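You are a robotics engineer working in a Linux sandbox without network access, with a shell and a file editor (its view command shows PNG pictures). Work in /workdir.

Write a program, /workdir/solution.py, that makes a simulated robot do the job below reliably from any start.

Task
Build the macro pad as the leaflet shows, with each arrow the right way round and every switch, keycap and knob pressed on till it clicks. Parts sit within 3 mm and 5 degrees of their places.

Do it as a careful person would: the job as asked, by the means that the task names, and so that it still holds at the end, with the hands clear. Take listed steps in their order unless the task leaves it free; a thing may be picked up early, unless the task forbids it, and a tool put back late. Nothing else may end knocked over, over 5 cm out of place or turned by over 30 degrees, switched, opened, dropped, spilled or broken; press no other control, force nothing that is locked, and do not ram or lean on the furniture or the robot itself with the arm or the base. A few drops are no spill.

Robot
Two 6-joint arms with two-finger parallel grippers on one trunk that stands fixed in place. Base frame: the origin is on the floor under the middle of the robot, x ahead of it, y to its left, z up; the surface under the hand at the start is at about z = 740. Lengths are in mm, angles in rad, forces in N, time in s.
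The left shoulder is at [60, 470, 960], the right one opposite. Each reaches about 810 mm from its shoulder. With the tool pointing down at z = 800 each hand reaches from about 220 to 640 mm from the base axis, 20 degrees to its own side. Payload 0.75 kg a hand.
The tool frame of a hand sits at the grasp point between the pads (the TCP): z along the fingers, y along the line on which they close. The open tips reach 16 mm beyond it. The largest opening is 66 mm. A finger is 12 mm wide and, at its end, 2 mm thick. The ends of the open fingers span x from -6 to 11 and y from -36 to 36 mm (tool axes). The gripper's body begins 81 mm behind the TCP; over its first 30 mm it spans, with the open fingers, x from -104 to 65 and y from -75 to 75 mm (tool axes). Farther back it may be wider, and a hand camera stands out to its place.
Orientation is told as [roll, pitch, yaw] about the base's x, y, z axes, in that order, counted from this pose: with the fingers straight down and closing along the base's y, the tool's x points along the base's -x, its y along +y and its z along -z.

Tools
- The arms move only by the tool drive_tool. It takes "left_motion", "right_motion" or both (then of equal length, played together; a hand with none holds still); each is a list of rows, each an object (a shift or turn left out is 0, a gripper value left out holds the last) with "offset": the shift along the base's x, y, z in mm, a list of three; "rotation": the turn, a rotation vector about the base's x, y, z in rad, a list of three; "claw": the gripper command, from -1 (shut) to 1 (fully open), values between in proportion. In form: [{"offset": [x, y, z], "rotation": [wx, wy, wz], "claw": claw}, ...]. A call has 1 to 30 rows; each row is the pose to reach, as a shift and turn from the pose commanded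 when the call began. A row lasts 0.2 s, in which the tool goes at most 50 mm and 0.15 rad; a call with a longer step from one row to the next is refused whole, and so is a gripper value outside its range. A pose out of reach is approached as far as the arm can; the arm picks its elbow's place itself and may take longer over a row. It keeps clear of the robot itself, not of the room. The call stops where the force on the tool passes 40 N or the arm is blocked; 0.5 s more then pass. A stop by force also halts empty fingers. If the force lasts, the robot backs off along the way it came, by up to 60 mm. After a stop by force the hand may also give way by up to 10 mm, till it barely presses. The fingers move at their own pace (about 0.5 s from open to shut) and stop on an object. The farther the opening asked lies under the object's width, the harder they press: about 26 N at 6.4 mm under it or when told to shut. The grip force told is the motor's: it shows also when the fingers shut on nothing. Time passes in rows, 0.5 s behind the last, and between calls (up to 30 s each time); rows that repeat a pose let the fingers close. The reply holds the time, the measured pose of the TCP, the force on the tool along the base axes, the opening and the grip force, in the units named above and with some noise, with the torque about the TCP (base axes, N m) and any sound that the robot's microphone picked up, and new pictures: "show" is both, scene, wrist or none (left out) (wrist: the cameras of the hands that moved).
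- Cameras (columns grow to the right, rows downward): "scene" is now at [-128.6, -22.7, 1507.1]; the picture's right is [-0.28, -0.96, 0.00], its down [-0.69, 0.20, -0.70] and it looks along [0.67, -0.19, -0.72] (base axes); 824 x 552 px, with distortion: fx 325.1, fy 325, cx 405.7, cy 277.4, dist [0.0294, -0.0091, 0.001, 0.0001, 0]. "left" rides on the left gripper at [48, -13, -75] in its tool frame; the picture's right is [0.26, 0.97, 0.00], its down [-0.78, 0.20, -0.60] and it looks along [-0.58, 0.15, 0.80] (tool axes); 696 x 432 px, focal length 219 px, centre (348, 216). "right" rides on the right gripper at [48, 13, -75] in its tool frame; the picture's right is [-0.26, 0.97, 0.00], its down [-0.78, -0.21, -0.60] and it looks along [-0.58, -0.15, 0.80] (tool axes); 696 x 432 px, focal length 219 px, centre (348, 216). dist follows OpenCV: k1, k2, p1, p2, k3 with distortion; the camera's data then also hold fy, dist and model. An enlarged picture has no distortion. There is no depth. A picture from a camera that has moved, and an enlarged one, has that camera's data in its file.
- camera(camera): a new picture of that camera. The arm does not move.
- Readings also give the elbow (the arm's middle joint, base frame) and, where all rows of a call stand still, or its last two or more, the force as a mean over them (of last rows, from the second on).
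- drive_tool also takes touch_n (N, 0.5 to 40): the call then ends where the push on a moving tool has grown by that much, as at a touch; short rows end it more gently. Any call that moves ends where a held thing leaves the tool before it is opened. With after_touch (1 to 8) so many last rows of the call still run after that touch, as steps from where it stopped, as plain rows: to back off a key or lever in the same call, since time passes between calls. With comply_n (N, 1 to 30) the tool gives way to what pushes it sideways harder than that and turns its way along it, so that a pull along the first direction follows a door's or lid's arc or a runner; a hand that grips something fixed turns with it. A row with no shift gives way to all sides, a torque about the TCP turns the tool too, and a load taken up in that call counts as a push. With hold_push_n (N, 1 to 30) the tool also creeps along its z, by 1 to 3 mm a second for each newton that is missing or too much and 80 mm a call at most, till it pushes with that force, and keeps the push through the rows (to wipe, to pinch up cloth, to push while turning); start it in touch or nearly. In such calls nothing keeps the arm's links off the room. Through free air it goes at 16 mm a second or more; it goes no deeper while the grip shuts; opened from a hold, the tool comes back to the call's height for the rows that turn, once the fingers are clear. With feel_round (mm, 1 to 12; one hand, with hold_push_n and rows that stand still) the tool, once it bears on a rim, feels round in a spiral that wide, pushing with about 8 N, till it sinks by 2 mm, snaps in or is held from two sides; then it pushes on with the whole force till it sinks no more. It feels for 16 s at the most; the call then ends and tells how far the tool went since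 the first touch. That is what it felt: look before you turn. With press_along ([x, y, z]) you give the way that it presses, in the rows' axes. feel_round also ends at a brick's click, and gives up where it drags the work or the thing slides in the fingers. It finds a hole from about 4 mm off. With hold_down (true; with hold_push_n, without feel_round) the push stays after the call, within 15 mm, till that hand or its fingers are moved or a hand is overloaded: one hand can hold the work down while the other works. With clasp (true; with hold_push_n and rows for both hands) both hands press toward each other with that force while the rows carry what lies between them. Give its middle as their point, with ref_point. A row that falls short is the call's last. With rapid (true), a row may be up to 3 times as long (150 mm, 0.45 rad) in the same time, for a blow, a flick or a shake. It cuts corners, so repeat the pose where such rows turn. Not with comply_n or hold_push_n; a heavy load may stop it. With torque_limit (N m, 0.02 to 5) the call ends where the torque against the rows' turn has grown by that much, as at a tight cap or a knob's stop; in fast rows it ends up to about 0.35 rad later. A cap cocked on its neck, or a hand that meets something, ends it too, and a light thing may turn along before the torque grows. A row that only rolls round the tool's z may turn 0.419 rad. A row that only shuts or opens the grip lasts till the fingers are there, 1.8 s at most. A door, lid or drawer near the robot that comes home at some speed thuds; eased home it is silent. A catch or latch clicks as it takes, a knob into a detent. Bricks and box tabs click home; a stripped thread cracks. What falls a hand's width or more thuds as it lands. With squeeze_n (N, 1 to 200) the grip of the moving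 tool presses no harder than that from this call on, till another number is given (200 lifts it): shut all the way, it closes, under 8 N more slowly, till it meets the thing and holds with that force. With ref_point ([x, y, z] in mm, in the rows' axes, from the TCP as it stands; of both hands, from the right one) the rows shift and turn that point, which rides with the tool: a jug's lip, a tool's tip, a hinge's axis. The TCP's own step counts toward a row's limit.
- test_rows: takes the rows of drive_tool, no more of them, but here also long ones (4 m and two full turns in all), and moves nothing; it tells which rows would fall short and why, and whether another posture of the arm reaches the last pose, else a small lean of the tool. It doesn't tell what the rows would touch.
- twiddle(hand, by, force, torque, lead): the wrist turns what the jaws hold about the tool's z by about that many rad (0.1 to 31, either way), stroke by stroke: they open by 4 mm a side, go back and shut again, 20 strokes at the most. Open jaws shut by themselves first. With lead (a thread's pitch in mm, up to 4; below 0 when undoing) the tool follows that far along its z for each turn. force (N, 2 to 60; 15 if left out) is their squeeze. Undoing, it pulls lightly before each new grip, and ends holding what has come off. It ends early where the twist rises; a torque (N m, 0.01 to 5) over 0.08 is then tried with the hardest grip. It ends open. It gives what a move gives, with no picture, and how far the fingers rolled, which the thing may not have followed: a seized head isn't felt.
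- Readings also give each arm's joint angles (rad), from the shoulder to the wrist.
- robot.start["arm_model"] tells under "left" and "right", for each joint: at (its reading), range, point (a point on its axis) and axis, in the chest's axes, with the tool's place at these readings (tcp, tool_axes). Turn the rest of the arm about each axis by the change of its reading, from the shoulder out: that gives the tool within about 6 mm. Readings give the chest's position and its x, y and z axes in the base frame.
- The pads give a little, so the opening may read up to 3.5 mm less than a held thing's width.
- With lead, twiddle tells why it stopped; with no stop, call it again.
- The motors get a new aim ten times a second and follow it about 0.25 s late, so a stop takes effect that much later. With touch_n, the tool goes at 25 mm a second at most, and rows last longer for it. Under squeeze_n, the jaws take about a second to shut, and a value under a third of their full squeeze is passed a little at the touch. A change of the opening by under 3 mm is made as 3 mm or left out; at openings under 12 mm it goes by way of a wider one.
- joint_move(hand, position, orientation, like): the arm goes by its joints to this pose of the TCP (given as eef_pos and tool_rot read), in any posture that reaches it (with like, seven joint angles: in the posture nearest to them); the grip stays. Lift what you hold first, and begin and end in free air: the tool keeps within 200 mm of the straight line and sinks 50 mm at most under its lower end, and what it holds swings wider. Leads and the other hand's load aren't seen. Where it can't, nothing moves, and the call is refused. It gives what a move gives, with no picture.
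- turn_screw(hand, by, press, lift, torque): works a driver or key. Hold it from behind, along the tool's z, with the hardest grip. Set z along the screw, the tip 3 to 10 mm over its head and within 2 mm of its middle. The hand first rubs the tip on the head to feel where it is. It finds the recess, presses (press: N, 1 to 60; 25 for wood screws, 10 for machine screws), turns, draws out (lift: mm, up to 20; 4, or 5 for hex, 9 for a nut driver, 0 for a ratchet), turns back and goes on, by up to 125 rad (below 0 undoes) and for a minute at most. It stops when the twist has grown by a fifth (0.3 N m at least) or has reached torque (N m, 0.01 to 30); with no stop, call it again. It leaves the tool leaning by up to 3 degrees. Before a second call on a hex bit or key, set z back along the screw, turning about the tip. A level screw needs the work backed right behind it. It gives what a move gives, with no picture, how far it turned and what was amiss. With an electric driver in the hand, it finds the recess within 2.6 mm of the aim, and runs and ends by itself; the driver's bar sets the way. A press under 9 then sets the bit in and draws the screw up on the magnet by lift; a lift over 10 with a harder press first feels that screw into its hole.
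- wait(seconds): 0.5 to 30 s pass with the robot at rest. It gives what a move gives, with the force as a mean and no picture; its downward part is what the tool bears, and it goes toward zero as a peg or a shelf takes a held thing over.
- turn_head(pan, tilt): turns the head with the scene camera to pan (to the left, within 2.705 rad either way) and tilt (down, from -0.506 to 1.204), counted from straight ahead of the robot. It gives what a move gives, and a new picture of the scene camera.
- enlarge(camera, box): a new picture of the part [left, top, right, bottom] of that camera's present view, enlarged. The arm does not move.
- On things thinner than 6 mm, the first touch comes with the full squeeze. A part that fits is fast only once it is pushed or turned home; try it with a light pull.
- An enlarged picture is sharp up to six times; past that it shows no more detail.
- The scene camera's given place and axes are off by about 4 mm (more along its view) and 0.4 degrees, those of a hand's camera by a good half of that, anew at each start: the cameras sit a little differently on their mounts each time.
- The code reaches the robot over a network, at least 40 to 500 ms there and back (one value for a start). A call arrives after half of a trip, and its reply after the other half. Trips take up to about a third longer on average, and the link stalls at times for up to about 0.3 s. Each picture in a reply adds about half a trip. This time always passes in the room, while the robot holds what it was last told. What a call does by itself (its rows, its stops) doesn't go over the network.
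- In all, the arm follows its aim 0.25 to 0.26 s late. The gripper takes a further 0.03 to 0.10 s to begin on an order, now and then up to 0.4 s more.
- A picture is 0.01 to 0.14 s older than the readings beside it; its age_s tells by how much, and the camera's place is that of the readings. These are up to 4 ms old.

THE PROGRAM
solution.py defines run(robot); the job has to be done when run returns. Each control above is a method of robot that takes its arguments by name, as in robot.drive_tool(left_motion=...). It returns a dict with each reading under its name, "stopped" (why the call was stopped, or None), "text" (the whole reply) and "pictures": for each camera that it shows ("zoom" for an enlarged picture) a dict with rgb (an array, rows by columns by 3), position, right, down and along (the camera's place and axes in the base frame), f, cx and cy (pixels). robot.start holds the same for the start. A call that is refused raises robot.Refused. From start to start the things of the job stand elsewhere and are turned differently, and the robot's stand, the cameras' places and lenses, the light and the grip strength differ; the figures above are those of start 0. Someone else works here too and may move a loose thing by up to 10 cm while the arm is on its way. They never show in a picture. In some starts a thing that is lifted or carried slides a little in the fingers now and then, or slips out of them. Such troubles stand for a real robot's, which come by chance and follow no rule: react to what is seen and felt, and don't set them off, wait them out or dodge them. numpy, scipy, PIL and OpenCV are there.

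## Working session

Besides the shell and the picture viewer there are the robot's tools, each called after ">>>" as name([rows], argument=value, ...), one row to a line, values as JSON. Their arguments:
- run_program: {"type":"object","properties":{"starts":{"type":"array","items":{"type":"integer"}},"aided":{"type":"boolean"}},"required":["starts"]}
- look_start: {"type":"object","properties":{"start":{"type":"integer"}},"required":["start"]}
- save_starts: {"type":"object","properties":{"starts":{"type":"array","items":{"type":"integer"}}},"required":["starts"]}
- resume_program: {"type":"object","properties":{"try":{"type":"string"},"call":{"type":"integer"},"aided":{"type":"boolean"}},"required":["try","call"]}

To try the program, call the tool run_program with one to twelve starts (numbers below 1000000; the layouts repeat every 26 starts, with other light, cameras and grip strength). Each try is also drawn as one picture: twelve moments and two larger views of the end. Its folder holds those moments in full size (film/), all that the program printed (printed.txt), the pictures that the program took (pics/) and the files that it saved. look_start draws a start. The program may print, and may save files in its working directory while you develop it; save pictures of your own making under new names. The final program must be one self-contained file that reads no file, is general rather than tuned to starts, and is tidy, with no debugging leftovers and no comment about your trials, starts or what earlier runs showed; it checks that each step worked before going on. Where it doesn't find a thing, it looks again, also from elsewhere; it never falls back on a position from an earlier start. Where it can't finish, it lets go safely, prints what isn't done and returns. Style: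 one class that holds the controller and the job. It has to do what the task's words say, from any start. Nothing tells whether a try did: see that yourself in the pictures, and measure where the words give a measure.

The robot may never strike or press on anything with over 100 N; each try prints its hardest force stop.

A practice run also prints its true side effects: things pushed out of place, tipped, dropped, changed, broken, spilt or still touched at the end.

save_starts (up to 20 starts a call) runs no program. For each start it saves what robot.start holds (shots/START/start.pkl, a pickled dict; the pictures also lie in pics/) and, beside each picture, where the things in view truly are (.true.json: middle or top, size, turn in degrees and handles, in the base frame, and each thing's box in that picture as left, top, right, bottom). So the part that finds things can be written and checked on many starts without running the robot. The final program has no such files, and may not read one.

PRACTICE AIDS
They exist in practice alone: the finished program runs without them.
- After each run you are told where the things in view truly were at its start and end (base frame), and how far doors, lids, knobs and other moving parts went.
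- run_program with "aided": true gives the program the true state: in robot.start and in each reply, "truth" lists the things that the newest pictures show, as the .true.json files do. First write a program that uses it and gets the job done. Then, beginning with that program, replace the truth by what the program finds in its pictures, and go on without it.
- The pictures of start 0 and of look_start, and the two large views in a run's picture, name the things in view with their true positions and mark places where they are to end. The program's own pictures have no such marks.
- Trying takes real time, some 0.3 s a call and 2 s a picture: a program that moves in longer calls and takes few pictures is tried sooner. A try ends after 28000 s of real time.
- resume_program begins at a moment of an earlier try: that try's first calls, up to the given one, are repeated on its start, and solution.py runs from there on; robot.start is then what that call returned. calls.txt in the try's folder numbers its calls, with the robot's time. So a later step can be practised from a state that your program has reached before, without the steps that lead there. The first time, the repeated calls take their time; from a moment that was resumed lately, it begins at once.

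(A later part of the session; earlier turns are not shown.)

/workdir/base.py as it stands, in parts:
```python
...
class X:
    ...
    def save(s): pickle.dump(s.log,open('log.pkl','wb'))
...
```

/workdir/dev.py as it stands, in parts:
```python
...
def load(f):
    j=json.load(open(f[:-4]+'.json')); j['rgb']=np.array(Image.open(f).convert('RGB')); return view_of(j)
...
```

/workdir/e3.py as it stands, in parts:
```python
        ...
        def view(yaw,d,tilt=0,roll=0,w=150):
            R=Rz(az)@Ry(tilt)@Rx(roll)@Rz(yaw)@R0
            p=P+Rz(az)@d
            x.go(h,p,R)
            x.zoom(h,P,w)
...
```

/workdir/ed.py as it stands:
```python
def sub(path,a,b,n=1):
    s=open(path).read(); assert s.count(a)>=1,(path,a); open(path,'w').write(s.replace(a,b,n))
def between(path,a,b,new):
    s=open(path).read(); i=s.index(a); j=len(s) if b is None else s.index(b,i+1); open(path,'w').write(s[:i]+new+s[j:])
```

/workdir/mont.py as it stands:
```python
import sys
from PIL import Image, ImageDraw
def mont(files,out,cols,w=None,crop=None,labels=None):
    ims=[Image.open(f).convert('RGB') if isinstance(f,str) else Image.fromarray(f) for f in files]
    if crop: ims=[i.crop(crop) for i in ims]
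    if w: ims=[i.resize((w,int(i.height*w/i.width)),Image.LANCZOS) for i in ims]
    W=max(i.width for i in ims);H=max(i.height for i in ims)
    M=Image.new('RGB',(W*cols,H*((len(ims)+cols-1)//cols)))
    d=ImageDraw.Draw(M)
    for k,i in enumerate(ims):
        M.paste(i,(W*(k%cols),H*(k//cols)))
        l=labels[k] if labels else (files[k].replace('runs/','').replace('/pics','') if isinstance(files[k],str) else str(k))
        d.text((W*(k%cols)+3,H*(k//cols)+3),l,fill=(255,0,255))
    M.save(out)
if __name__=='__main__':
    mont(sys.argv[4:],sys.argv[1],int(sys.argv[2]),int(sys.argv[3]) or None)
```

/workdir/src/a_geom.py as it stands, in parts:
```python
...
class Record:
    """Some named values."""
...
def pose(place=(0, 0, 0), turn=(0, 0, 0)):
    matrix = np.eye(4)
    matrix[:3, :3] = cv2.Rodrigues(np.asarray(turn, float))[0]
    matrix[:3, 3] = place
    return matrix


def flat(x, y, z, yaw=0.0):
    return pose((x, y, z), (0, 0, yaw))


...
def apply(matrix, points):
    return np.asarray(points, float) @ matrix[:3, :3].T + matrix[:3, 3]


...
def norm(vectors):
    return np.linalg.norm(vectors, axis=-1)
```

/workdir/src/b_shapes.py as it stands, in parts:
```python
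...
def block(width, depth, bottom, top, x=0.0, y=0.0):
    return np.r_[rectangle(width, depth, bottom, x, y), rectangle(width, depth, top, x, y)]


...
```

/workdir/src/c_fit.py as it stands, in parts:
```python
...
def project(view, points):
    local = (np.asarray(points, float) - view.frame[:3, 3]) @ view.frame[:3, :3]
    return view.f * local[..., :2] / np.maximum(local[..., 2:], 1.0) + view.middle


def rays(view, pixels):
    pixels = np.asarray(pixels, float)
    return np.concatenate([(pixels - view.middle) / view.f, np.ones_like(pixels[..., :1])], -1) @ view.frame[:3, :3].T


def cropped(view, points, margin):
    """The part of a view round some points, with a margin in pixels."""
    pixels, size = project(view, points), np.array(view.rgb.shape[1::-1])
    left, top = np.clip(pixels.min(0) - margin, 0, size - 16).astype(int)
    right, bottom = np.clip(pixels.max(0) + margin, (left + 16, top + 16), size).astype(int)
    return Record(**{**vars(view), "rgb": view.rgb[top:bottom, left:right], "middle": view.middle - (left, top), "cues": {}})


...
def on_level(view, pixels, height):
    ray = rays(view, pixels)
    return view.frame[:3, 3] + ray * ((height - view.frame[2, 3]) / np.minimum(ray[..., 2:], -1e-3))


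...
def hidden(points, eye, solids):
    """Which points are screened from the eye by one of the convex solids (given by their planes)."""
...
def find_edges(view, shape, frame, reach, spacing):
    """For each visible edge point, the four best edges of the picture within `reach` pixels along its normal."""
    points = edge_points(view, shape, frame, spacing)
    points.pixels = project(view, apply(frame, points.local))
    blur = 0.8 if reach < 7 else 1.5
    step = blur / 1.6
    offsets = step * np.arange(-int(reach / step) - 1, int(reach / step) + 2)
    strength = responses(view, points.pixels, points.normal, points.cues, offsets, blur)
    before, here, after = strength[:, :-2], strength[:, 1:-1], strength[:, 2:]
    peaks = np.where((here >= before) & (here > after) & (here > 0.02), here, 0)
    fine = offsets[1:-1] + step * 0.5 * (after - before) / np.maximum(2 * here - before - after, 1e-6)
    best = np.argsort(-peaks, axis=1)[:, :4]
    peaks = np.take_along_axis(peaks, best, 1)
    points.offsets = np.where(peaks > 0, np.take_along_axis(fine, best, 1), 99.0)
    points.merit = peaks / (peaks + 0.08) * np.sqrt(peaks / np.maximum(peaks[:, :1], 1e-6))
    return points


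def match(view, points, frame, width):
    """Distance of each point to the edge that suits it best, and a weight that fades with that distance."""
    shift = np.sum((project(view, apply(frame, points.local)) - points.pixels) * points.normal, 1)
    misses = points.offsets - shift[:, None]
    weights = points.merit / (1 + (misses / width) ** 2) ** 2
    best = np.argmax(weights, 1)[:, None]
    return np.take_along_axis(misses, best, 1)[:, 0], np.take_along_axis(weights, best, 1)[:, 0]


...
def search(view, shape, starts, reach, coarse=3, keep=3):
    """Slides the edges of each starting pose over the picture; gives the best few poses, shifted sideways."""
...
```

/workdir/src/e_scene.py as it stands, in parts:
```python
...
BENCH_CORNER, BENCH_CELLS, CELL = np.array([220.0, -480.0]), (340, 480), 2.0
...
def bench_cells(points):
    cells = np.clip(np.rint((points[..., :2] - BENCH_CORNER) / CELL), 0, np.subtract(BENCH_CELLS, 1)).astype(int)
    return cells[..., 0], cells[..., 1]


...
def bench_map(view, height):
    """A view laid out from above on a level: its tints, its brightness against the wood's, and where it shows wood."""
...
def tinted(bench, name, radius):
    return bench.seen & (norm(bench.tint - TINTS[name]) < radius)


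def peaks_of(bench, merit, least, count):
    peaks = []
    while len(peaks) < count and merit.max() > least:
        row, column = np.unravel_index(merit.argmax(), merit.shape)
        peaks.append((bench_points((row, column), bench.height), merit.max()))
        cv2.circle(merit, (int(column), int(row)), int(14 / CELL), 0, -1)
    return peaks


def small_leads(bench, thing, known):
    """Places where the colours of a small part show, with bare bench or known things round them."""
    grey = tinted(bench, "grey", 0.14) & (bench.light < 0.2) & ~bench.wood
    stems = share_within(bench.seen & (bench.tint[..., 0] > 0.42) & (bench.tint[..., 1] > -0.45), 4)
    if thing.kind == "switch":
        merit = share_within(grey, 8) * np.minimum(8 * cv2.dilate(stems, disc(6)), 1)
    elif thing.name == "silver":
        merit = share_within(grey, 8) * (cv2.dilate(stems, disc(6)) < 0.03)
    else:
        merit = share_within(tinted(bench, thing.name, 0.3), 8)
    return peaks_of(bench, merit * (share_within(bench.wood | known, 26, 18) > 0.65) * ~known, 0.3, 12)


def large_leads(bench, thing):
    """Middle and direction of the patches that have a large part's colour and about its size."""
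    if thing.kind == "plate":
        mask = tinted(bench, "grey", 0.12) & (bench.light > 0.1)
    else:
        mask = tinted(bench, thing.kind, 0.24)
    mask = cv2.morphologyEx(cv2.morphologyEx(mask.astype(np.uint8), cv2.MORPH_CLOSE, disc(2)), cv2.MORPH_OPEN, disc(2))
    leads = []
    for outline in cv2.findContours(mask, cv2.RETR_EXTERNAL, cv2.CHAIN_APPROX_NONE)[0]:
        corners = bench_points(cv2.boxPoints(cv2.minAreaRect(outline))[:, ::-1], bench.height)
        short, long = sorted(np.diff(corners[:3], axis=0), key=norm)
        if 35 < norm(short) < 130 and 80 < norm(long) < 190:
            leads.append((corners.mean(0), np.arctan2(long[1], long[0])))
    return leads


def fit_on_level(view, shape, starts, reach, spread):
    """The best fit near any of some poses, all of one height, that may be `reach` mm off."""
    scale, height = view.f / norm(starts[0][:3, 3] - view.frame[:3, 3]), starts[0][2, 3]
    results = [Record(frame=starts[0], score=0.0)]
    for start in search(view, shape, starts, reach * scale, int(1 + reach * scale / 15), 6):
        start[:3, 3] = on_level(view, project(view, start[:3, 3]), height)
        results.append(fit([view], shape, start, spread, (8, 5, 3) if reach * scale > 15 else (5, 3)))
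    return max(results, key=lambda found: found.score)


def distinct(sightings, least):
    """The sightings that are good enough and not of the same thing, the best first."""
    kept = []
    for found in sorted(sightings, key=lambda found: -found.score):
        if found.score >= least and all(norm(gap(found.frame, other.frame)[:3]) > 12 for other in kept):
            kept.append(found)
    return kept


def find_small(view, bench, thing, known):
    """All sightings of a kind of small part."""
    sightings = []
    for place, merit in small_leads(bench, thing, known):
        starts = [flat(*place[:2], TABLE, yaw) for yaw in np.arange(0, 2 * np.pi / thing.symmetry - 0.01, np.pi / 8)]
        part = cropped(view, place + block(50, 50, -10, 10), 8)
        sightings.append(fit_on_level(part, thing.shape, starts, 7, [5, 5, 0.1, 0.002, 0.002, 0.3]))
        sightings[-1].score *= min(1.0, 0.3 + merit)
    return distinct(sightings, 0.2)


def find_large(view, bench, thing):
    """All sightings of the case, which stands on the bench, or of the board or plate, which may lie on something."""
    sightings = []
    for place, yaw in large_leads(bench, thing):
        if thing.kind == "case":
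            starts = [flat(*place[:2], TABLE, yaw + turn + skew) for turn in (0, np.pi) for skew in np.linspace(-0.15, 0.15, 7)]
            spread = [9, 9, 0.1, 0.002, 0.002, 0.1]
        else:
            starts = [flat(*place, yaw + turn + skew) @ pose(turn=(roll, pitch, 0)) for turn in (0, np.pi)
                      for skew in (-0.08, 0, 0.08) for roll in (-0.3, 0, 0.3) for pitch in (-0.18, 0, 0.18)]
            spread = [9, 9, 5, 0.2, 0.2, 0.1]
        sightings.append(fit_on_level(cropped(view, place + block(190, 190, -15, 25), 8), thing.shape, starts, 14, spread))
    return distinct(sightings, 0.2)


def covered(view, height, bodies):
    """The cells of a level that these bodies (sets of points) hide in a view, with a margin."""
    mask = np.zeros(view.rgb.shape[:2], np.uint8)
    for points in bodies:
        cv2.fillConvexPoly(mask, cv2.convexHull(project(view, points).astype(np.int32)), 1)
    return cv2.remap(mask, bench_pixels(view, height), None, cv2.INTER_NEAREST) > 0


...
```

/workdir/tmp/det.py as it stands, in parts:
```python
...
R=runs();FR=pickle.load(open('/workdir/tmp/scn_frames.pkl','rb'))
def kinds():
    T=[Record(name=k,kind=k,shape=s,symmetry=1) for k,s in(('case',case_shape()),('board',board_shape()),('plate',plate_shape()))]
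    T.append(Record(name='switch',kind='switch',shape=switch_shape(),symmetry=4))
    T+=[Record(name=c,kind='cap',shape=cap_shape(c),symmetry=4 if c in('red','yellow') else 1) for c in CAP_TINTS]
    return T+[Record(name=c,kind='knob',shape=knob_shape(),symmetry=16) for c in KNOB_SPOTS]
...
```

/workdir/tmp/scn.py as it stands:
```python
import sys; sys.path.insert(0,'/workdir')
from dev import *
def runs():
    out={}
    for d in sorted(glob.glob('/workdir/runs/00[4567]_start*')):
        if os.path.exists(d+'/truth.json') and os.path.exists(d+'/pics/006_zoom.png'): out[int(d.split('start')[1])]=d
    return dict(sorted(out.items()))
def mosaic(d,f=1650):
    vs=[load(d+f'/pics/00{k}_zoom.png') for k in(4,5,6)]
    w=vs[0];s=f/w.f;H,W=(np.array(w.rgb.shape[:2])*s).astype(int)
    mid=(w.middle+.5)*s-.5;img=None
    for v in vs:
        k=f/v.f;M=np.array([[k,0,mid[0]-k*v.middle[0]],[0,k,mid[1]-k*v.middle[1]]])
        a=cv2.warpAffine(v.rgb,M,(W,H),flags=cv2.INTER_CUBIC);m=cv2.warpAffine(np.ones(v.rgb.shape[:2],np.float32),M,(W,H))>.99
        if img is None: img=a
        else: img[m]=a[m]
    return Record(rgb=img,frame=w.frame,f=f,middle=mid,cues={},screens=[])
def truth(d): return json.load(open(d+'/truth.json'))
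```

View /workdir/tmp/m.png

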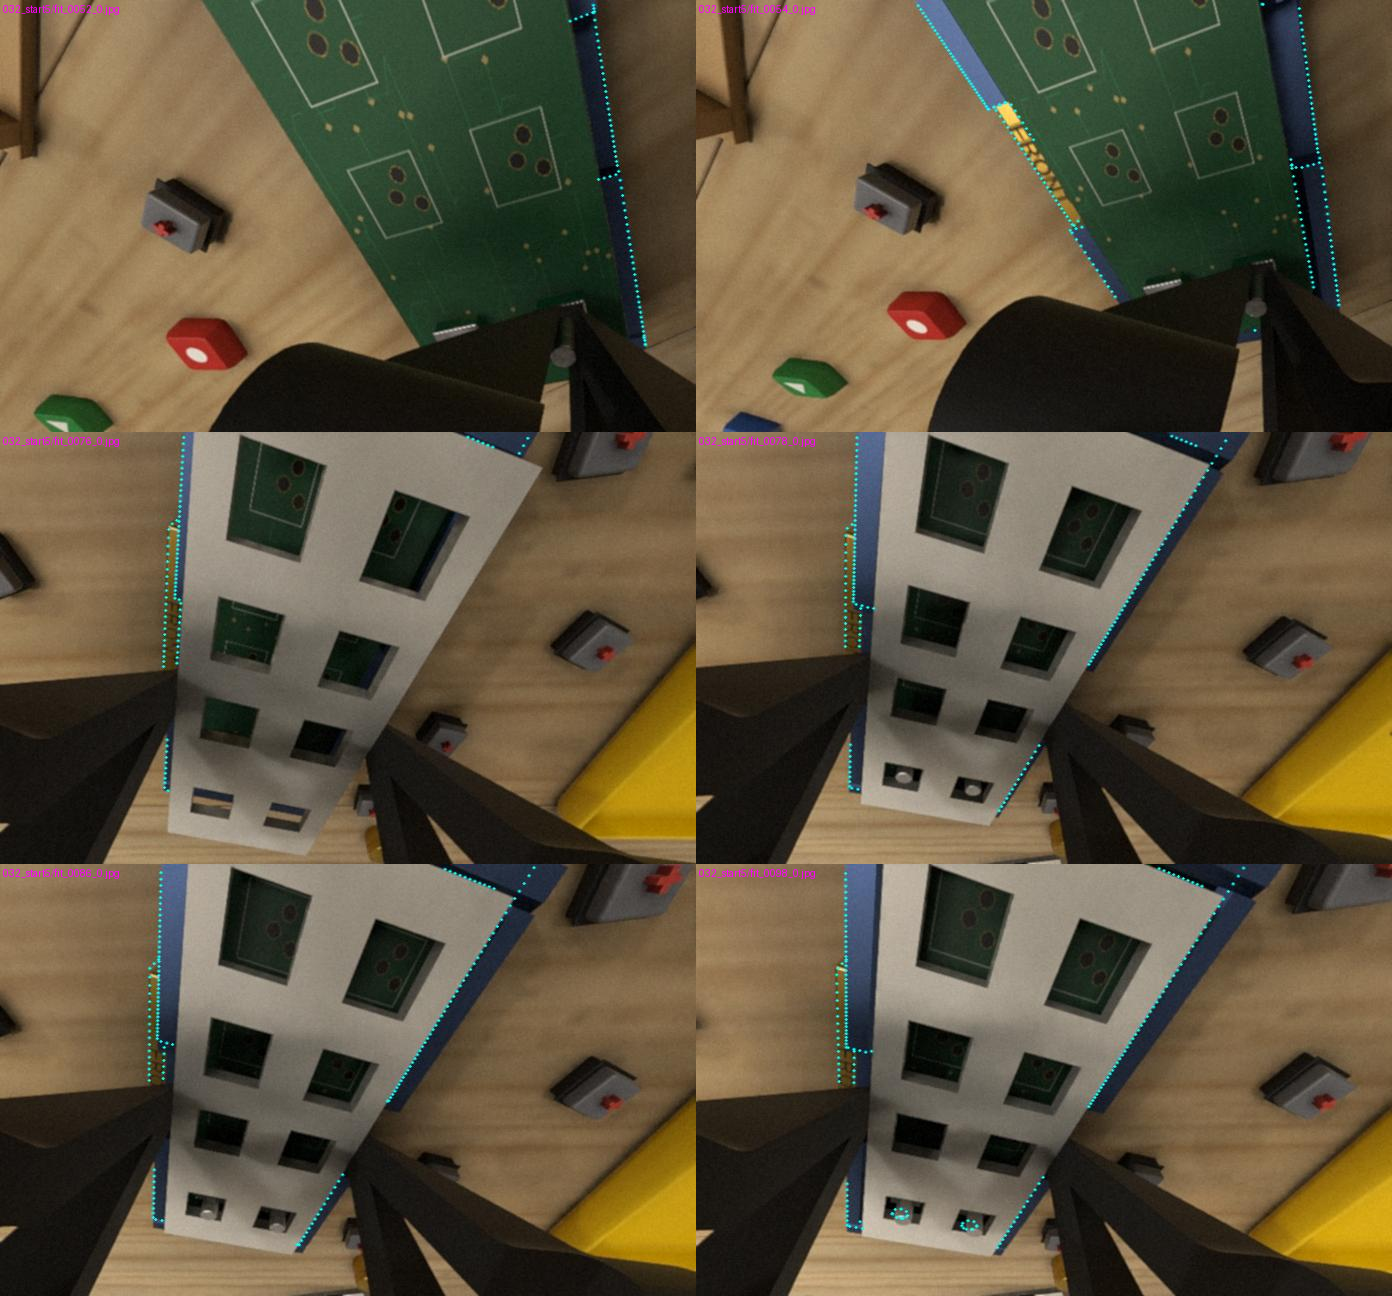

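```bash
cd /workdir && for s in 0 1 2 4 5 6 7 10; do echo "== $s"; grep -h 'adopt case\|MISHAP\|survey missing \[.\+\]' runs/032_start$s/log.txt | cut -c1-130 | awk '{printf "%s | ", $0} END {print ""}' | sed 's/   adopt case 1//g' | cut -c1-1500; done
```

```text
== 0
 [(0.61, 525.0, -65.0)] |  [(0.6, 515.0, -63.0)] |  [(0.7, 515.0, -63.0)] | [231 432s] MISHAP the orange is not where it was |  [(0.68, 449.0, -114.0)] | [243 448s] MISHAP the orange is not where it was |  [(0.68, 449.0, -114.0)] | [255 465s] MISHAP the orange is not where it was |  [(0.68, 449.0, -114.0)] | [267 481s] MISHAP the orange is not where it was |  [(0.68, 449.0, -114.0)] | [279 498s] MISHAP the orange is not where it was |  [(0.68, 449.0, -114.0)] | [291 514s] MISHAP the orange is not where it was |  [(0.68, 449.0, -114.0)] | [303 531s] MISHAP the orange is not where it was |  [(0.68, 449.0, -114.0)] | [315 548s] MISHAP the orange is not where it was |  [(0.68, 449.0, -114.0)] | [327 564s] MISHAP the orange is not where it was |  [(0.68, 449.0, -114.0)] | [339 581s] MISHAP the orange is not where it was |  [(0.68, 449.0, -114.0)] | [351 598s] MISHAP the orange is not where it was |  [(0.68, 449.0, -114.0)] | [363 614s] MISHAP the orange is not where it was | 
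== 1
 [(0.66, 468.0, 0.0)] | [11 9s] survey missing ['switch', 'switch', 'switch', 'switch'] |  [(0.61, 466.0, 6.0)] |  [(0.69, 466.0, 6.0)] | [258 513s] MISHAP the blue does not snap on |  [(0.62, 409.0, -7.0)] | [317 624s] MISHAP the blue does not snap on |  [(0.65, 412.0, -2.0)] | [399 795s] MISHAP the orange does not snap on |  [(0.61, 406.0, -25.0)] | [459 910s] MISHAP the orange does not snap on |  [(0.63, 408.0, -23.0)] | [476 938s] MISHAP the yellow is not where it was |  [(0.62, 408.0, -23.0)] | [488 957s] MISHAP the yellow is not where it was |  [(0.62, 408.0, -23.0)] | [500 975s] MISHAP the yellow is not where it was |  [(0.62, 408.0, -23.0)] | [512 994s] MISHAP the yellow is not where it was |  [(0.62, 408.0, -23.0)] | [524 1013s] MISHAP the yellow is not where it was |  [(0.62, 408.0, -23.0)] | [536 1032s] MISHAP the yellow is not where it was |  [(0.62, 408.0, -23.0)] | [548 1051s] MISHAP the yellow is not where it was |  [(0.62, 408.0, -23.0)] | [560 1070s] MISHAP the yellow is not where it was | 
== 2
 [(0.65, 527.0, 78.0)] |  [(0.59, 531.0, 73.0)] | [53 106s] MISHAP the orange is not where it was |  [(0.59, 531.0, 73.0)] | [67 134s] MISHAP the orange is not where it was |  [(0.59, 531.0, 73.0)] | [81 160s] MISHAP the orange is not where it was |  [(0.59, 531.0, 73.0)] | [94 186s] MISHAP the orange is not where it was |  [(0.59, 531.0, 73.0)] | [107 211s] MISHAP the orange is not where it was |  [(0.59, 531.0, 73.0)] | [120 237s] MISHAP the orange is not where it was |  [(0.59, 531.0, 73.0)] | [132 262s] MISHAP the orange is not where it was |  [(0.59, 531.0, 73.0)] | [145 288s] MISHAP the orange is not where it was |  [(0.59, 531.0, 73.0)] | [159 314s] MISHAP the orange is not where it was |  [(0.59, 531.0, 73.0)] | [173 340s] MISHAP the orange is not where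 it was |  [(0.59, 531.0, 73.0)] | [187 367s] MISHAP the orange is not where it was |  [(0.59, 531.0, 73.0)] | [201 393s] MISHAP the orange is not where it was | 
== 4
 [(0.48, 515.0, 33.0)] |  [(0.61, 523.0, 34.0)] | [73 171s] MISHAP the orange is not where it was |  [(0.61, 523.0, 34.0)] | [125 297s] MISHAP stopped in row 6 (left hand): the held thing left the tool; the commanded pose is now the measured one |  [(0.37, 409.0, 5.0)] | [135 306s] survey missing ['case'] |  [(0.37, 409.0, 5.0)] | [142 315s] survey missing ['case'] | [142 315s] MISHAP a part is not to be seen |  [(0.37, 409.0, 5.0)] | [149 324s] survey missing ['case'] |  [(0.37, 409.0, 5.0)] | [156 332s] survey missing ['case'] | [156 332s] MISHAP a part is not to be seen |  [(0.37, 409.0, 5.0)] | [163 341s] survey missing ['case'] |  [(0.37, 409.0, 5.0)] | [170 350s] survey missing ['case'] | [170 350s] MISHAP a part is not to be seen |  [(0.37, 409.0, 5.0)] | [177 359s] survey missing ['case'] |  [(0.37, 409.0, 5.0)] | [184 368s] survey missing ['case'] | [184 368s] MISHAP a part is not to be seen |  [(0.37, 409.0, 5.0)] | [191 377s] survey missing ['case'] |  [(0.37, 409.0, 5.0)] | [198 386s] survey missing ['case'] | [198 386s] MISHAP a part is not to be seen |  [(0.37, 409.0, 5.0)] | [205 395s] survey missing ['case'] |  [(0.37, 409.0, 5.0)] | [212 404s] survey missing ['case'] | [212 404s] MISHAP a part is not to be seen |  [(0.36, 409.0, 5.0)] | [219 413s] survey missing ['case'] |  [(0.36, 409.0, 5.0)] | [226 422s] survey missing ['case'] | [226 422s] MISHAP a part is not to be seen |  [(0.36, 409.0, 5.0)] | [233 431s] survey missing ['case'] |  [(0.36, 409.0, 5.0)] 
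== 5
 [(0.61, 541.0, 59.0)] |  [(0.57, 478.0, 156.0)] | [115 220s] MISHAP the plate does not go into the case |  [(0.53, 479.0, 156.0)] | [167 314s] MISHAP the plate does not go into the case |  [(0.56, 479.0, 156.0)] | [181 334s] MISHAP stopped in row 6 (left hand): the force on the tool passed its limit at 46 N (the readings are from after the st |  [(0.56, 479.0, 156.0)] | [196 354s] MISHAP stopped in row 8 (left hand): the force on the tool passed its limit at 40 N (the readings are from after the st |  [(0.57, 479.0, 156.0)] | [210 374s] MISHAP stopped in row 6 (left hand): the force on the tool passed its limit at 43 N (the readings are from after the st |  [(0.57, 479.0, 156.0)] | [223 393s] MISHAP stopped in row 7 (left hand): the force on the tool passed its limit at 42 N (the readings are from after the st |  [(0.57, 479.0, 156.0)] | [237 413s] MISHAP stopped in row 7 (left hand): the force on the tool passed its limit at 42 N (the readings are from after the st |  [(0.57, 479.0, 156.0)] | [251 432s] MISHAP stopped in row 7 (left hand): the force on the tool passed its limit at 41 N (the readings are from after the st |  [(0.57, 479.0, 156.0)] | [265 452s] MISHAP stopped in row 2 (left hand): the force on the tool passed its limit at 46 N (the readings are from after the st |  [(0.57, 479.0, 156.0)] | [280 476s] MISHAP stopped in row 16 (left hand): the held thing left the tool; the commanded pose is now the measured one |  [] | [290 483s] survey missing ['case'] |  [] |
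== 6
 [(0.68, 467.0, 103.0)] | [11 9s] survey missing ['switch', 'switch'] |  [(0.38, 468.0, 108.0)] | [50 84s] survey missing ['case'] |  [(0.38, 468.0, 108.0)] | [57 90s] survey missing ['case'] | [57 90s] MISHAP a part is not to be seen |  [(0.38, 468.0, 108.0)] | [64 97s] survey missing ['case'] |  [(0.37, 468.0, 108.0)] | [71 104s] survey missing ['case'] | [71 104s] MISHAP a part is not to be seen |  [(0.37, 468.0, 108.0)] | [78 111s] survey missing ['case'] |  [(0.37, 468.0, 108.0)] | [85 118s] survey missing ['case'] | [85 118s] MISHAP a part is not to be seen |  [(0.57, 473.0, 104.0)] |  [(0.65, 411.0, 100.0)] | [310 579s] MISHAP the green does not snap on |  [(0.61, 370.0, 50.0)] | [366 685s] MISHAP the green does not snap on |  [(0.61, 372.0, 47.0)] | [433 811s] MISHAP the green does not snap on |  [(0.6, 375.0, 44.0)] | [488 916s] MISHAP the green does not snap on |  [(0.59, 378.0, 41.0)] | [555 1044s] MISHAP the green does not snap on |  [(0.59, 383.0, 36.0)] | [646 1229s] MISHAP the blue does not snap on |  [(0.6, 387.0, 43.0)] | [705 1341s] MISHAP the blue does not snap on |  [(0.61, 390.0, 51.0)] | [734 1404s] MISHAP the purple is not where it was |  [(0.62, 360.0, 36.0)] | [746 1423s] MISHAP the purple is not where it was | 
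== 7
 [(0.56, 472.0, 108.0)] | [34 66s] MISHAP the fingers have missed the board |  [(0.64, 471.0, 107.0)] |  [(0.55, 471.0, 107.0)] | [110 206s] MISHAP the plate does not go into the case |  [(0.58, 472.0, 107.0)] | [157 298s] MISHAP the plate does not go into the case |  [(0.6, 472.0, 107.0)] | [215 411s] MISHAP the plate does not go into the case |  [(0.6, 472.0, 106.0)] | [267 514s] MISHAP the plate does not go into the case |  [(0.6, 472.0, 106.0)] |  [(0.64, 472.0, 107.0)] | [495 967s] MISHAP the green does not snap on |  [(0.65, 449.0, 114.0)] | [551 1070s] MISHAP the green does not snap on |  [(0.65, 454.0, 112.0)] | [622 1206s] MISHAP the green does not snap on |  [(0.6, 458.0, 109.0)] | [677 1307s] MISHAP the green does not snap on |  [] | [687 1315s] survey missing ['case'] |  [] | [700 1337s] survey missing ['case'] | [700 1337s] MISHAP a part is not to be seen |  [] | [707 1344s] survey missing ['case'] |  [] | [714 1351s] survey missing ['case'] | [714 1351s] MISHAP a part is not to be seen |  [] | [721 1358s] survey missing ['case'] |  [] | [728 1365s] survey missing ['case'] | [728 1365s] MISHAP a part is not to be seen | 
== 10
 [(0.46, 456.0, 46.0)] |  [(0.58, 408.0, 2.0)] |  [(0.7, 408.0, 2.0)] | [276 527s] MISHAP the green does not snap on |  [(0.62, 396.0, 5.0)] | [336 636s] MISHAP the green does not snap on |  [(0.59, 399.0, 7.0)] | [405 759s] MISHAP the green does not snap on |  [(0.63, 400.0, 8.0)] | [463 863s] MISHAP the green does not snap on |  [(0.6, 401.0, 10.0)] | [575 1072s] MISHAP the yellow is not where it was |  [(0.63, 401.0, 11.0)] | [587 1091s] MISHAP the yellow is not where it was |  [(0.63, 401.0, 11.0)] | [599 1107s] MISHAP the yellow is not where it was |  [(0.63, 401.0, 11.0)] | [611 1124s] MISHAP the yellow is not where it was |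  [(0.63, 401.0, 11.0)] | [623 1140s] MISHAP the yellow is not where it was |  [(0.63, 401.0, 11.0)] | [635 1156s] MISHAP the yellow is not where it was |  [(0.63, 401.0, 11.0)] | [647 1172s] MISHAP the yellow is not where it was |  [(0.63, 401.0, 11.0)] | [659 1188s] MISHAP the yellow is not where it was | 
```

```bash
cd /workdir && cat > tmp/crop.py <<'E'
import sys;sys.path.insert(0,'/workdir')
from dev import *
out=[]
for a in sys.argv[1:]:
    run,n,x,y=a.split(',');f=f'runs/{run}/scene_{int(n):04d}'
    fr,ff,mid=pickle.load(open(f+'.pkl','rb'));v=Record(rgb=cv2.imread(f+'.jpg')[...,::-1],frame=fr,f=ff,middle=mid,cues={},screens=[])
    c=cropped(v,np.array([float(x),float(y),750])+block(200,240,-10,20),0);o=f'tmp/c_{run}_{n}.png';Image.fromarray(np.ascontiguousarray(c.rgb)).save(o);out.append(o)
os.system('python3 mont.py tmp/m.png 2 640 '+' '.join(out))
E
python3 tmp/crop.py 032_start4,135,409,5 032_start5,290,479,156 032_start6,50,468,108 032_start7,687,458,109
```

```text
(no output)
```

View /workdir/tmp/m.png

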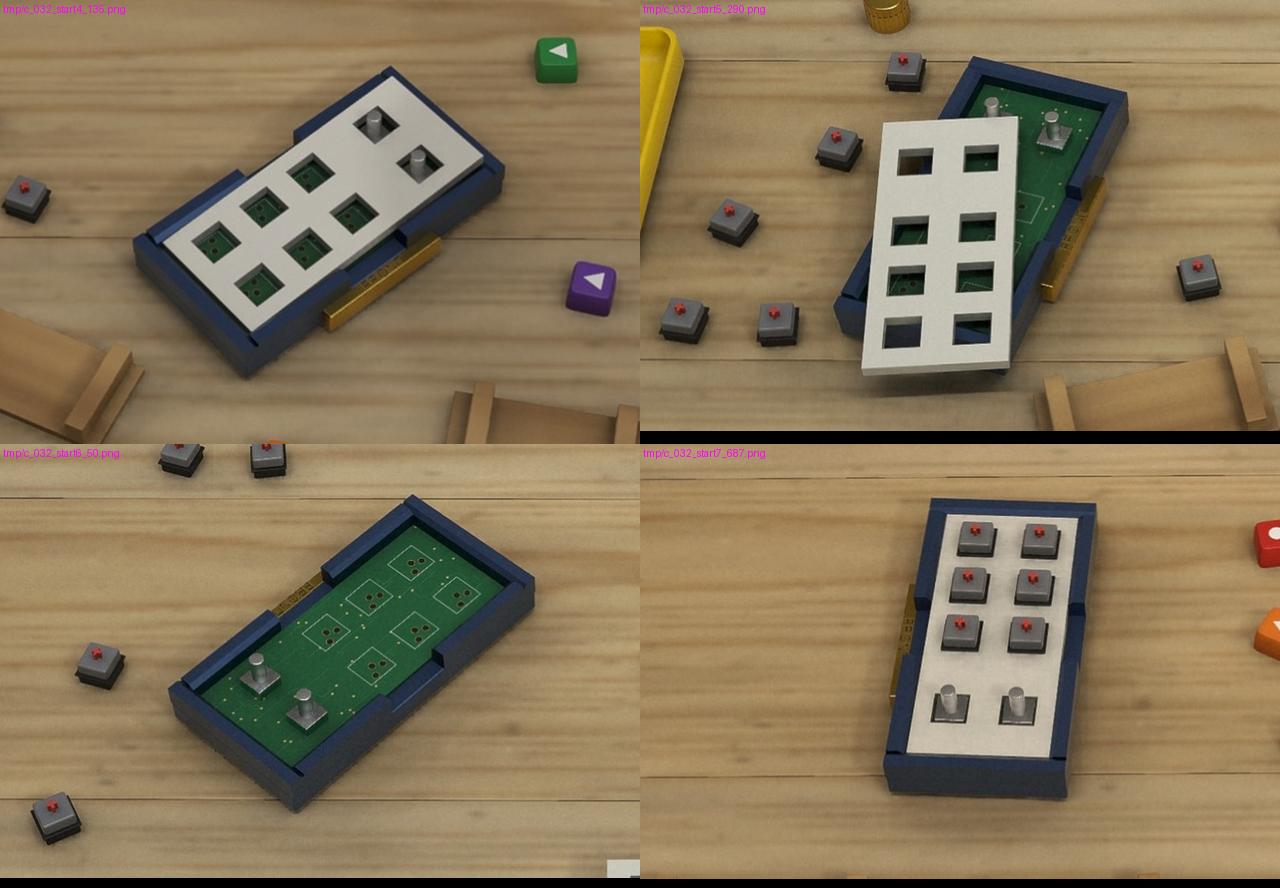

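```bash
cd /workdir && cat ed.py && cat tmp/det.py && cat > /tmp/e1.py <<'E'
import sys;sys.path.insert(0,'/workdir')
from ed import *
sub('src/c_fit.py','''    best = np.argsort(-peaks, axis=1)[:, :4]
    peaks = np.take_along_axis(peaks, best, 1)
    points.offsets = np.where(peaks > 0, np.take_along_axis(fine, best, 1), 99.0)
    points.merit = peaks / (peaks + 0.08) * np.sqrt(peaks / np.maximum(peaks[:, :1], 1e-6))
    return points
''','''    best = np.argsort(-peaks, axis=1)[:, :4]
    peaks, fine = np.take_along_axis(peaks, best, 1), np.take_along_axis(fine, best, 1)
    peaks[peaks > 0] *= ~beside_screens(view, points, frame, np.nonzero(peaks)[0], fine[peaks > 0])
    points.offsets = np.where(peaks > 0, fine, 99.0)
    points.merit = peaks / (peaks + 0.08) * np.sqrt(peaks / peaks.max(1, initial=1e-6, keepdims=True))
    return points


def beside_screens(view, points, frame, which, offsets):
    """Which edges, found at these offsets from some of the points, belong to something that stands in front."""
    eye = view.frame[:3, 3]
    depths = (apply(frame, points.local[which]) - eye) @ view.frame[:3, 2:3]
    sides = [points.pixels[which] + (offsets + side)[:, None] * points.normal[which] for side in (-3, 3)]
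    return np.any([hidden(eye + depths * rays(view, pixels), eye, view.screens) for pixels in sides], 0)
''')
E
python3 /tmp/e1.py
```

```text
def sub(path,a,b,n=1):
    s=open(path).read(); assert s.count(a)>=1,(path,a); open(path,'w').write(s.replace(a,b,n))
def between(path,a,b,new):
    s=open(path).read(); i=s.index(a); j=len(s) if b is None else s.index(b,i+1); open(path,'w').write(s[:i]+new+s[j:])
import sys,time; sys.path.insert(0,'/workdir/tmp')
from scn import *
R=runs();FR=pickle.load(open('/workdir/tmp/scn_frames.pkl','rb'))
def kinds():
    T=[Record(name=k,kind=k,shape=s,symmetry=1) for k,s in(('case',case_shape()),('board',board_shape()),('plate',plate_shape()))]
    T.append(Record(name='switch',kind='switch',shape=switch_shape(),symmetry=4))
    T+=[Record(name=c,kind='cap',shape=cap_shape(c),symmetry=4 if c in('red','yellow') else 1) for c in CAP_TINTS]
    return T+[Record(name=c,kind='knob',shape=knob_shape(),symmetry=16) for c in KNOB_SPOTS]
def detect(v,verbose=None):
    b=bench_map(v,TABLE+10);out=[];known=None;msg=''
    for t in kinds():
        if t.kind in('case','board','plate'): S=find_large(v,b,t)
        else:
            if known is None: known=covered(v,b.height,[apply(f,k.shape.corners) for k,f,_ in out])
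            S=find_small(v,b,t,known)
        n=6 if t.kind=='switch' else 1
        msg+=f' {t.name[:3]}:'+','.join(f'{int(100*s.score)}' for s in (S[:n+1] if n==1 else S[4:]))
        out+=[(t,s.frame,s.score) for s in S[:n] if s.score>(.58 if t.kind=='cap' else .45)]
    b=bench_map(v,TABLE);cl=clutter_of(b,covered(v,TABLE,[apply(f,k.shape.corners) for k,f,_ in out]))
    return out,cl,msg
if __name__=='__main__':
  ims=[];save={}
  for n in ([int(a) for a in sys.argv[1:]] or R):
    v=mosaic(R[n]);v.frame=FR[n];t0=time.time();out,cl,msg=detect(v);bad='';save[n]=([(k.name,f) for k,f,_ in out],cl)
    for t in truth(R[n]):
        c=[(k,f) for k,f,_ in out if k.name in t['name'].replace('switch plate','plate').split()]
        if t['tilt']>60 or 'fan' in t['name']: continue
        if not c: bad+=' MISS '+t['name'];continue
        k,f=min(c,key=lambda kf:norm(kf[1][:2,3]-t['centre'][:2]))
        mid=apply(f,(k.shape.corners.min(0)+k.shape.corners.max(0))/2);e=mid-t['centre'];ey=np.degrees(wrap(yaw_of(f)-np.radians(t['yaw']),2*np.pi/k.symmetry))
        if norm(e)>(5 if k.kind!='board' else 13) or (abs(ey)>6 and k.kind!='knob') or abs(np.degrees(tilt_of(f))-t['tilt'])>4: bad+=f' [{k.name} {e.round(0)} {ey:.0f} {np.degrees(tilt_of(f)):.0f}/{t["tilt"]}]'
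    print(n,f'{time.time()-t0:.0f}s',msg,bad)
    p=bench_pixels(v,TABLE);o=cv2.remap(v.rgb,p,None,cv2.INTER_LINEAR);o[cl>0]=(o[cl>0]*.4+np.c_[cl[cl>0].clip(0,150),0*cl[cl>0],150-cl[cl>0].clip(0,150)]).astype(np.uint8);ims.append(o[::-1,::-1])
  ims+=[0*ims[0]]*(-len(ims)%4);Image.fromarray(np.vstack([np.hstack(ims[i:i+4]) for i in range(0,len(ims),4)])).save('/workdir/tmp/m.png')
  if len(sys.argv)<2: pickle.dump(save,open('/workdir/tmp/det.pkl','wb'))
```

```bash
cd /workdir && cat tmp/scn.py && cat > /tmp/e2.py <<'E'
import sys;sys.path.insert(0,'/workdir')
from ed import *
sub('src/e_scene.py','''def peaks_of(bench, merit, least, count):''','''def peaks_of(bench, merit, least, count, apart):''')
sub('src/e_scene.py','''int(14 / CELL), 0, -1)''','''int(apart / CELL), 0, -1)''')
sub('src/e_scene.py','''* ~known, 0.3, 12)''','''* ~known, 0.3, 12, 14)''')
between('src/e_scene.py','def large_leads','def fit_on_level','''def large_leads(bench, thing):
    """Middles and directions at which a large part's outline holds its colour, and what lies round it does not."""
    if thing.kind == "plate":
        mask = tinted(bench, "grey", 0.12) & (bench.light > 0.1)
    else:
        mask = tinted(bench, thing.kind, 0.24)
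    window, yaws, merits = CELL * (np.moveaxis(np.indices((101, 101)), 0, -1) - 50), np.arange(24) * np.pi / 24, []
    for yaw in yaws:
        depth = np.min(thing.boxes[0, 3:5] - np.abs(window @ flat(0, 0, 0, yaw)[:2, :2]), -1)
        within, around = (depth > 0) & ((depth < 8) | (thing.kind != "case")), np.abs(depth + 14) < 4
        weights = within / within.sum() - around / around.sum()
        merits.append(cv2.filter2D(mask.astype(np.float32), -1, weights, borderType=cv2.BORDER_CONSTANT))
    best, merit = yaws[np.argmax(merits, 0)], np.max(merits, 0)
    return [(place, best[bench_cells(place)]) for place, _ in peaks_of(bench, merit, max(0.6 * merit.max(), 0.15), 3, 22)]


''')
between('src/e_scene.py','def fit_on_level','def distinct','''def fit_on_level(view, shape, starts, reach, spread, keep):
    """The best fit near any of some poses, all of one height, that may be `reach` mm off."""
    scale, height = view.f / norm(starts[0][:3, 3] - view.frame[:3, 3]), starts[0][2, 3]
    results = [Record(frame=starts[0], score=0.0)]
    for start in search(view, shape, starts, reach * scale, int(1 + reach * scale / 15), keep):
        start[:3, 3] = on_level(view, project(view, start[:3, 3]), height)
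        results.append(fit([view], shape, start, spread, (8, 5, 3) if reach * scale > 15 else (5, 3)))
    return max(results, key=lambda found: found.score)


''')
sub('src/e_scene.py','''[5, 5, 0.1, 0.002, 0.002, 0.3]))''','''[5, 5, 0.1, 0.002, 0.002, 0.3], 6))''')
between('src/e_scene.py','def find_large','def covered','''def find_large(view, bench, thing):
    """All sightings of the case, which stands on the bench, or of the board or plate, which may lie on something."""
    sightings = []
    for (place, yaw), turn in itertools.product(large_leads(bench, thing), (0, np.pi)):
        if thing.kind == "case":
            starts = [flat(*place[:2], TABLE, yaw + turn + skew) for skew in np.linspace(-0.2, 0.2, 9)]
            spread = [9, 9, 0.1, 0.002, 0.002, 0.1]
        else:
            starts = [flat(*place, yaw + turn + skew) @ pose(turn=(roll, pitch, 0))
                      for skew in (-0.16, -0.08, 0, 0.08, 0.16) for roll in (-0.3, 0, 0.3) for pitch in (-0.18, 0, 0.18)]
            spread = [9, 9, 5, 0.2, 0.2, 0.1]
        part = cropped(view, place + block(190, 190, -15, 25), 8)
        sightings.append(fit_on_level(part, thing.shape, starts, 16, spread, 4))
    return distinct(sightings, 0.2)


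''')
sub('tmp/det.py',"Record(name=k,kind=k,shape=s,symmetry=1)","Record(name=k,kind=k,shape=s,symmetry=1,boxes=KINDS[k]['boxes'])")
E
python3 /tmp/e2.py; time python3 tmp/det.py 2>&1 | cut -c1-260
```

```text
import sys; sys.path.insert(0,'/workdir')
from dev import *
def runs():
    out={}
    for d in sorted(glob.glob('/workdir/runs/00[4567]_start*')):
        if os.path.exists(d+'/truth.json') and os.path.exists(d+'/pics/006_zoom.png'): out[int(d.split('start')[1])]=d
    return dict(sorted(out.items()))
def mosaic(d,f=1650):
    vs=[load(d+f'/pics/00{k}_zoom.png') for k in(4,5,6)]
    w=vs[0];s=f/w.f;H,W=(np.array(w.rgb.shape[:2])*s).astype(int)
    mid=(w.middle+.5)*s-.5;img=None
    for v in vs:
        k=f/v.f;M=np.array([[k,0,mid[0]-k*v.middle[0]],[0,k,mid[1]-k*v.middle[1]]])
        a=cv2.warpAffine(v.rgb,M,(W,H),flags=cv2.INTER_CUBIC);m=cv2.warpAffine(np.ones(v.rgb.shape[:2],np.float32),M,(W,H))>.99
        if img is None: img=a
        else: img[m]=a[m]
    return Record(rgb=img,frame=w.frame,f=f,middle=mid,cues={},screens=[])
def truth(d): return json.load(open(d+'/truth.json'))
2 4s  cas:69 boa:76 pla:31,28 swi:63,63 red:83,38 ora:80 yel:74,31 gre:80,29 blu:78,37 pur:82 gol:74,22 sil:54,42  MISS switch plate
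3 3s  cas:60 boa:70,42 pla:34,34 swi: red:82 ora:69 yel:72,20 gre:78,28 blu:80 pur:80 gol:73,31 sil:60,44  MISS switch plate [switch [-56.  38.  -0.] 32 0/0] [switch [-66.   7.  -0.] 35 0/0]
4 3s  cas:63 boa:75,47 pla:29,27 swi:62,61 red:75,35 ora:70 yel:67,29 gre:66,29 blu:72,36 pur:69 gol:72,27 sil:59,40  MISS switch plate [yellow [-1.  0. -0.] -7 0/0]
5 3s  cas:65 boa:75,44 pla:30,27 swi:62,59 red:78,38 ora:74 yel:73,31 gre:77,28 blu:78,37 pur:78 gol:72,31 sil:61,40  MISS switch plate
6 4s  cas:68 boa:74,41 pla:34,30 swi: red:82,39 ora:78 yel:74,34 gre:80,34 blu:76,37 pur:79 gol:71,28 sil:65,49  MISS switch plate [switch [  -8. -111.   -0.] -1 0/0]
7 4s  cas:65 boa:70,49 pla:35,28 swi:64,63 red:82,40 ora:79 yel:79,32 gre:79,32 blu:73,36 pur:74 gol:75,38 sil:57,41  MISS switch plate
8 3s  cas:68 boa:74 pla:86,56 swi:64 red:80,37 ora:79 yel:72,31 gre:82,29 blu:82,38 pur:82 gol:75,27 sil:57,47  [switch [107.  -6.  -0.] -7 0/0]
9 3s  cas:67 boa:75 pla:36,30 swi:29 red:82,37 ora:78 yel:71,29 gre:80,31 blu:80,38 pur:77 gol:74,28 sil:57,45  MISS switch plate [switch [-52. -50.  -0.] -1 0/0] [switch [-50.  -0.  -0.] -1 0/0]
10 3s  cas:64 boa:61,44 pla:29,28 swi:63,62 red:73,37 ora:73 yel:68,30 gre:68,29 blu:77,36 pur:72 gol:73,25 sil:57,42  MISS switch plate
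11 4s  cas:65 boa:76,46 pla:36,28 swi:36 red:83,38 ora:79,29 yel:63,31 gre:79,29 blu:78,39 pur:81 gol:72,37 sil:51,46  MISS switch plate [switch [66. 39. -0.] 29 0/0]
12 4s  cas:67 boa:71,45 pla:30,29 swi:64,64 red:83,37 ora:81,24 yel:81,33 gre:80,31 blu:77,36 pur:75 gol:77,41 sil:59,39  MISS switch plate
13 3s  cas:69 boa:74,43 pla:85,34 swi:60 red:76 ora:78 yel:74 gre:81 blu:80 pur:81 gol:69,24 sil:55,45 
14 3s  cas:70 boa:65 pla:85,38 swi:66,64 red:83,43 ora:80,32 yel:73,32 gre:81,34 blu:82,39 pur:73 gol:73,30 sil:56,41 
15 4s  cas:67 boa:74,46 pla:31,30 swi:63,63 red:81,38 ora:77,30 yel:70,33 gre:73,32 blu:76,37 pur:77 gol:75,21 sil:63,41  MISS switch plate
16 3s  cas:63 boa:53 pla:81,30 swi:62,62 red:79 ora:71 yel:67,32 gre:75,21 blu:79,44 pur:79 gol:71 sil:49,40 
18 4s  cas:66 boa:69,43 pla:83,30 swi:64,63 red:79,39 ora:78 yel:74,32 gre:67,33 blu:79,37 pur:79 gol:73,28 sil:60,40 
19 4s  cas:64 boa:76,45 pla:85,39 swi: red:80 ora:79,21 yel:74,25 gre:81,20 blu:82,39 pur:81 gol:74 sil:61,42 
20 4s  cas:69 boa:74,43 pla:85,54 swi:65,64 red:42,38 ora:80,31 yel:78,33 gre:80,32 blu:79,38 pur:82 gol:74,26 sil:61,45 
21 3s  cas:63 boa:74,45 pla:85,28 swi: red:81,23 ora:76 yel:70 gre:76,27 blu:80 pur:80 gol:73,27 sil:62,50  [switch [ 52. -40.  -0.] 34 0/0]
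22 3s  cas:66 boa:66,44 pla:83,27 swi:63,53 red:80 ora:74,36 yel:73,30 gre:74,22 blu:74,35 pur:80 gol:72,22 sil:58,41 
23 4s  cas:61 boa:60,42 pla:29,28 swi:63,62 red:69,35 ora:67 yel:62,30 gre:68,33 blu:70,36 pur:72 gol:72,30 sil:59,44  MISS switch plate [orange [ 0.  0. -0.] -7 0/0] [yellow [ 1.  1. -0.] 7 0/0]
24 4s  cas:67 boa:77 pla:35,30 swi:64 red:81,38 ora:75 yel:73,29 gre:79,31 blu:78,37 pur:79 gol:77,28 sil:63,49  MISS switch plate [switch [-25.  69.  -0.] 29 0/0]
25 4s  cas:66 boa:76,46 pla:31,29 swi:63 red:82,38 ora:79,33 yel:73,33 gre:79,34 blu:78,37 pur:80 gol:74,27 sil:61,47  MISS switch plate
real	1m26.326s
user	1m26.694s
sys	0m0.344s
```

```bash
cd /workdir && cat > tmp/t1.py <<'E'
import sys; sys.path.insert(0,'/workdir/tmp')
from det import *
ims=[]
for n in (2,3,5,8):
    v=mosaic(R[n]);v.frame=FR[n];b=bench_map(v,TABLE+10)
    mask = tinted(b, "grey", 0.12) & (b.light > 0.1)
    print(n,[(p[:2],round(np.degrees(y))) for p,y in large_leads(b,kinds()[2])],[(t['centre'],t['yaw']) for t in truth(R[n]) if 'plate' in t['name']])
    ims.append((mask*255).astype(np.uint8)[::-1,::-1])
Image.fromarray(np.vstack([np.hstack(ims[:2]),np.hstack(ims[2:])])).save('tmp/m.png')
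E
python3 tmp/t1.py
```

```text
2 [(array([ 604., -344.]), 0), (array([ 634., -344.]), 0), (array([ 682., -146.]), 82)] [([299.0, -68.0, 756.0], -94.0)]
3 [(array([ 698., -246.]), 90), (array([668., 272.]), 90), (array([668., 360.]), 90)] [([327.0, -243.0, 756.0], -101.0)]
5 [(array([ 606., -348.]), 0), (array([ 752., -126.]), 105), (array([ 628., -346.]), 0)] [([304.0, -51.0, 756.0], -85.0)]
8 [(array([670., 366.]), 90), (array([ 324., -130.]), 68), (array([ 694., -222.]), 90)] [([318.0, -128.0, 756.0], -112.0)]
```

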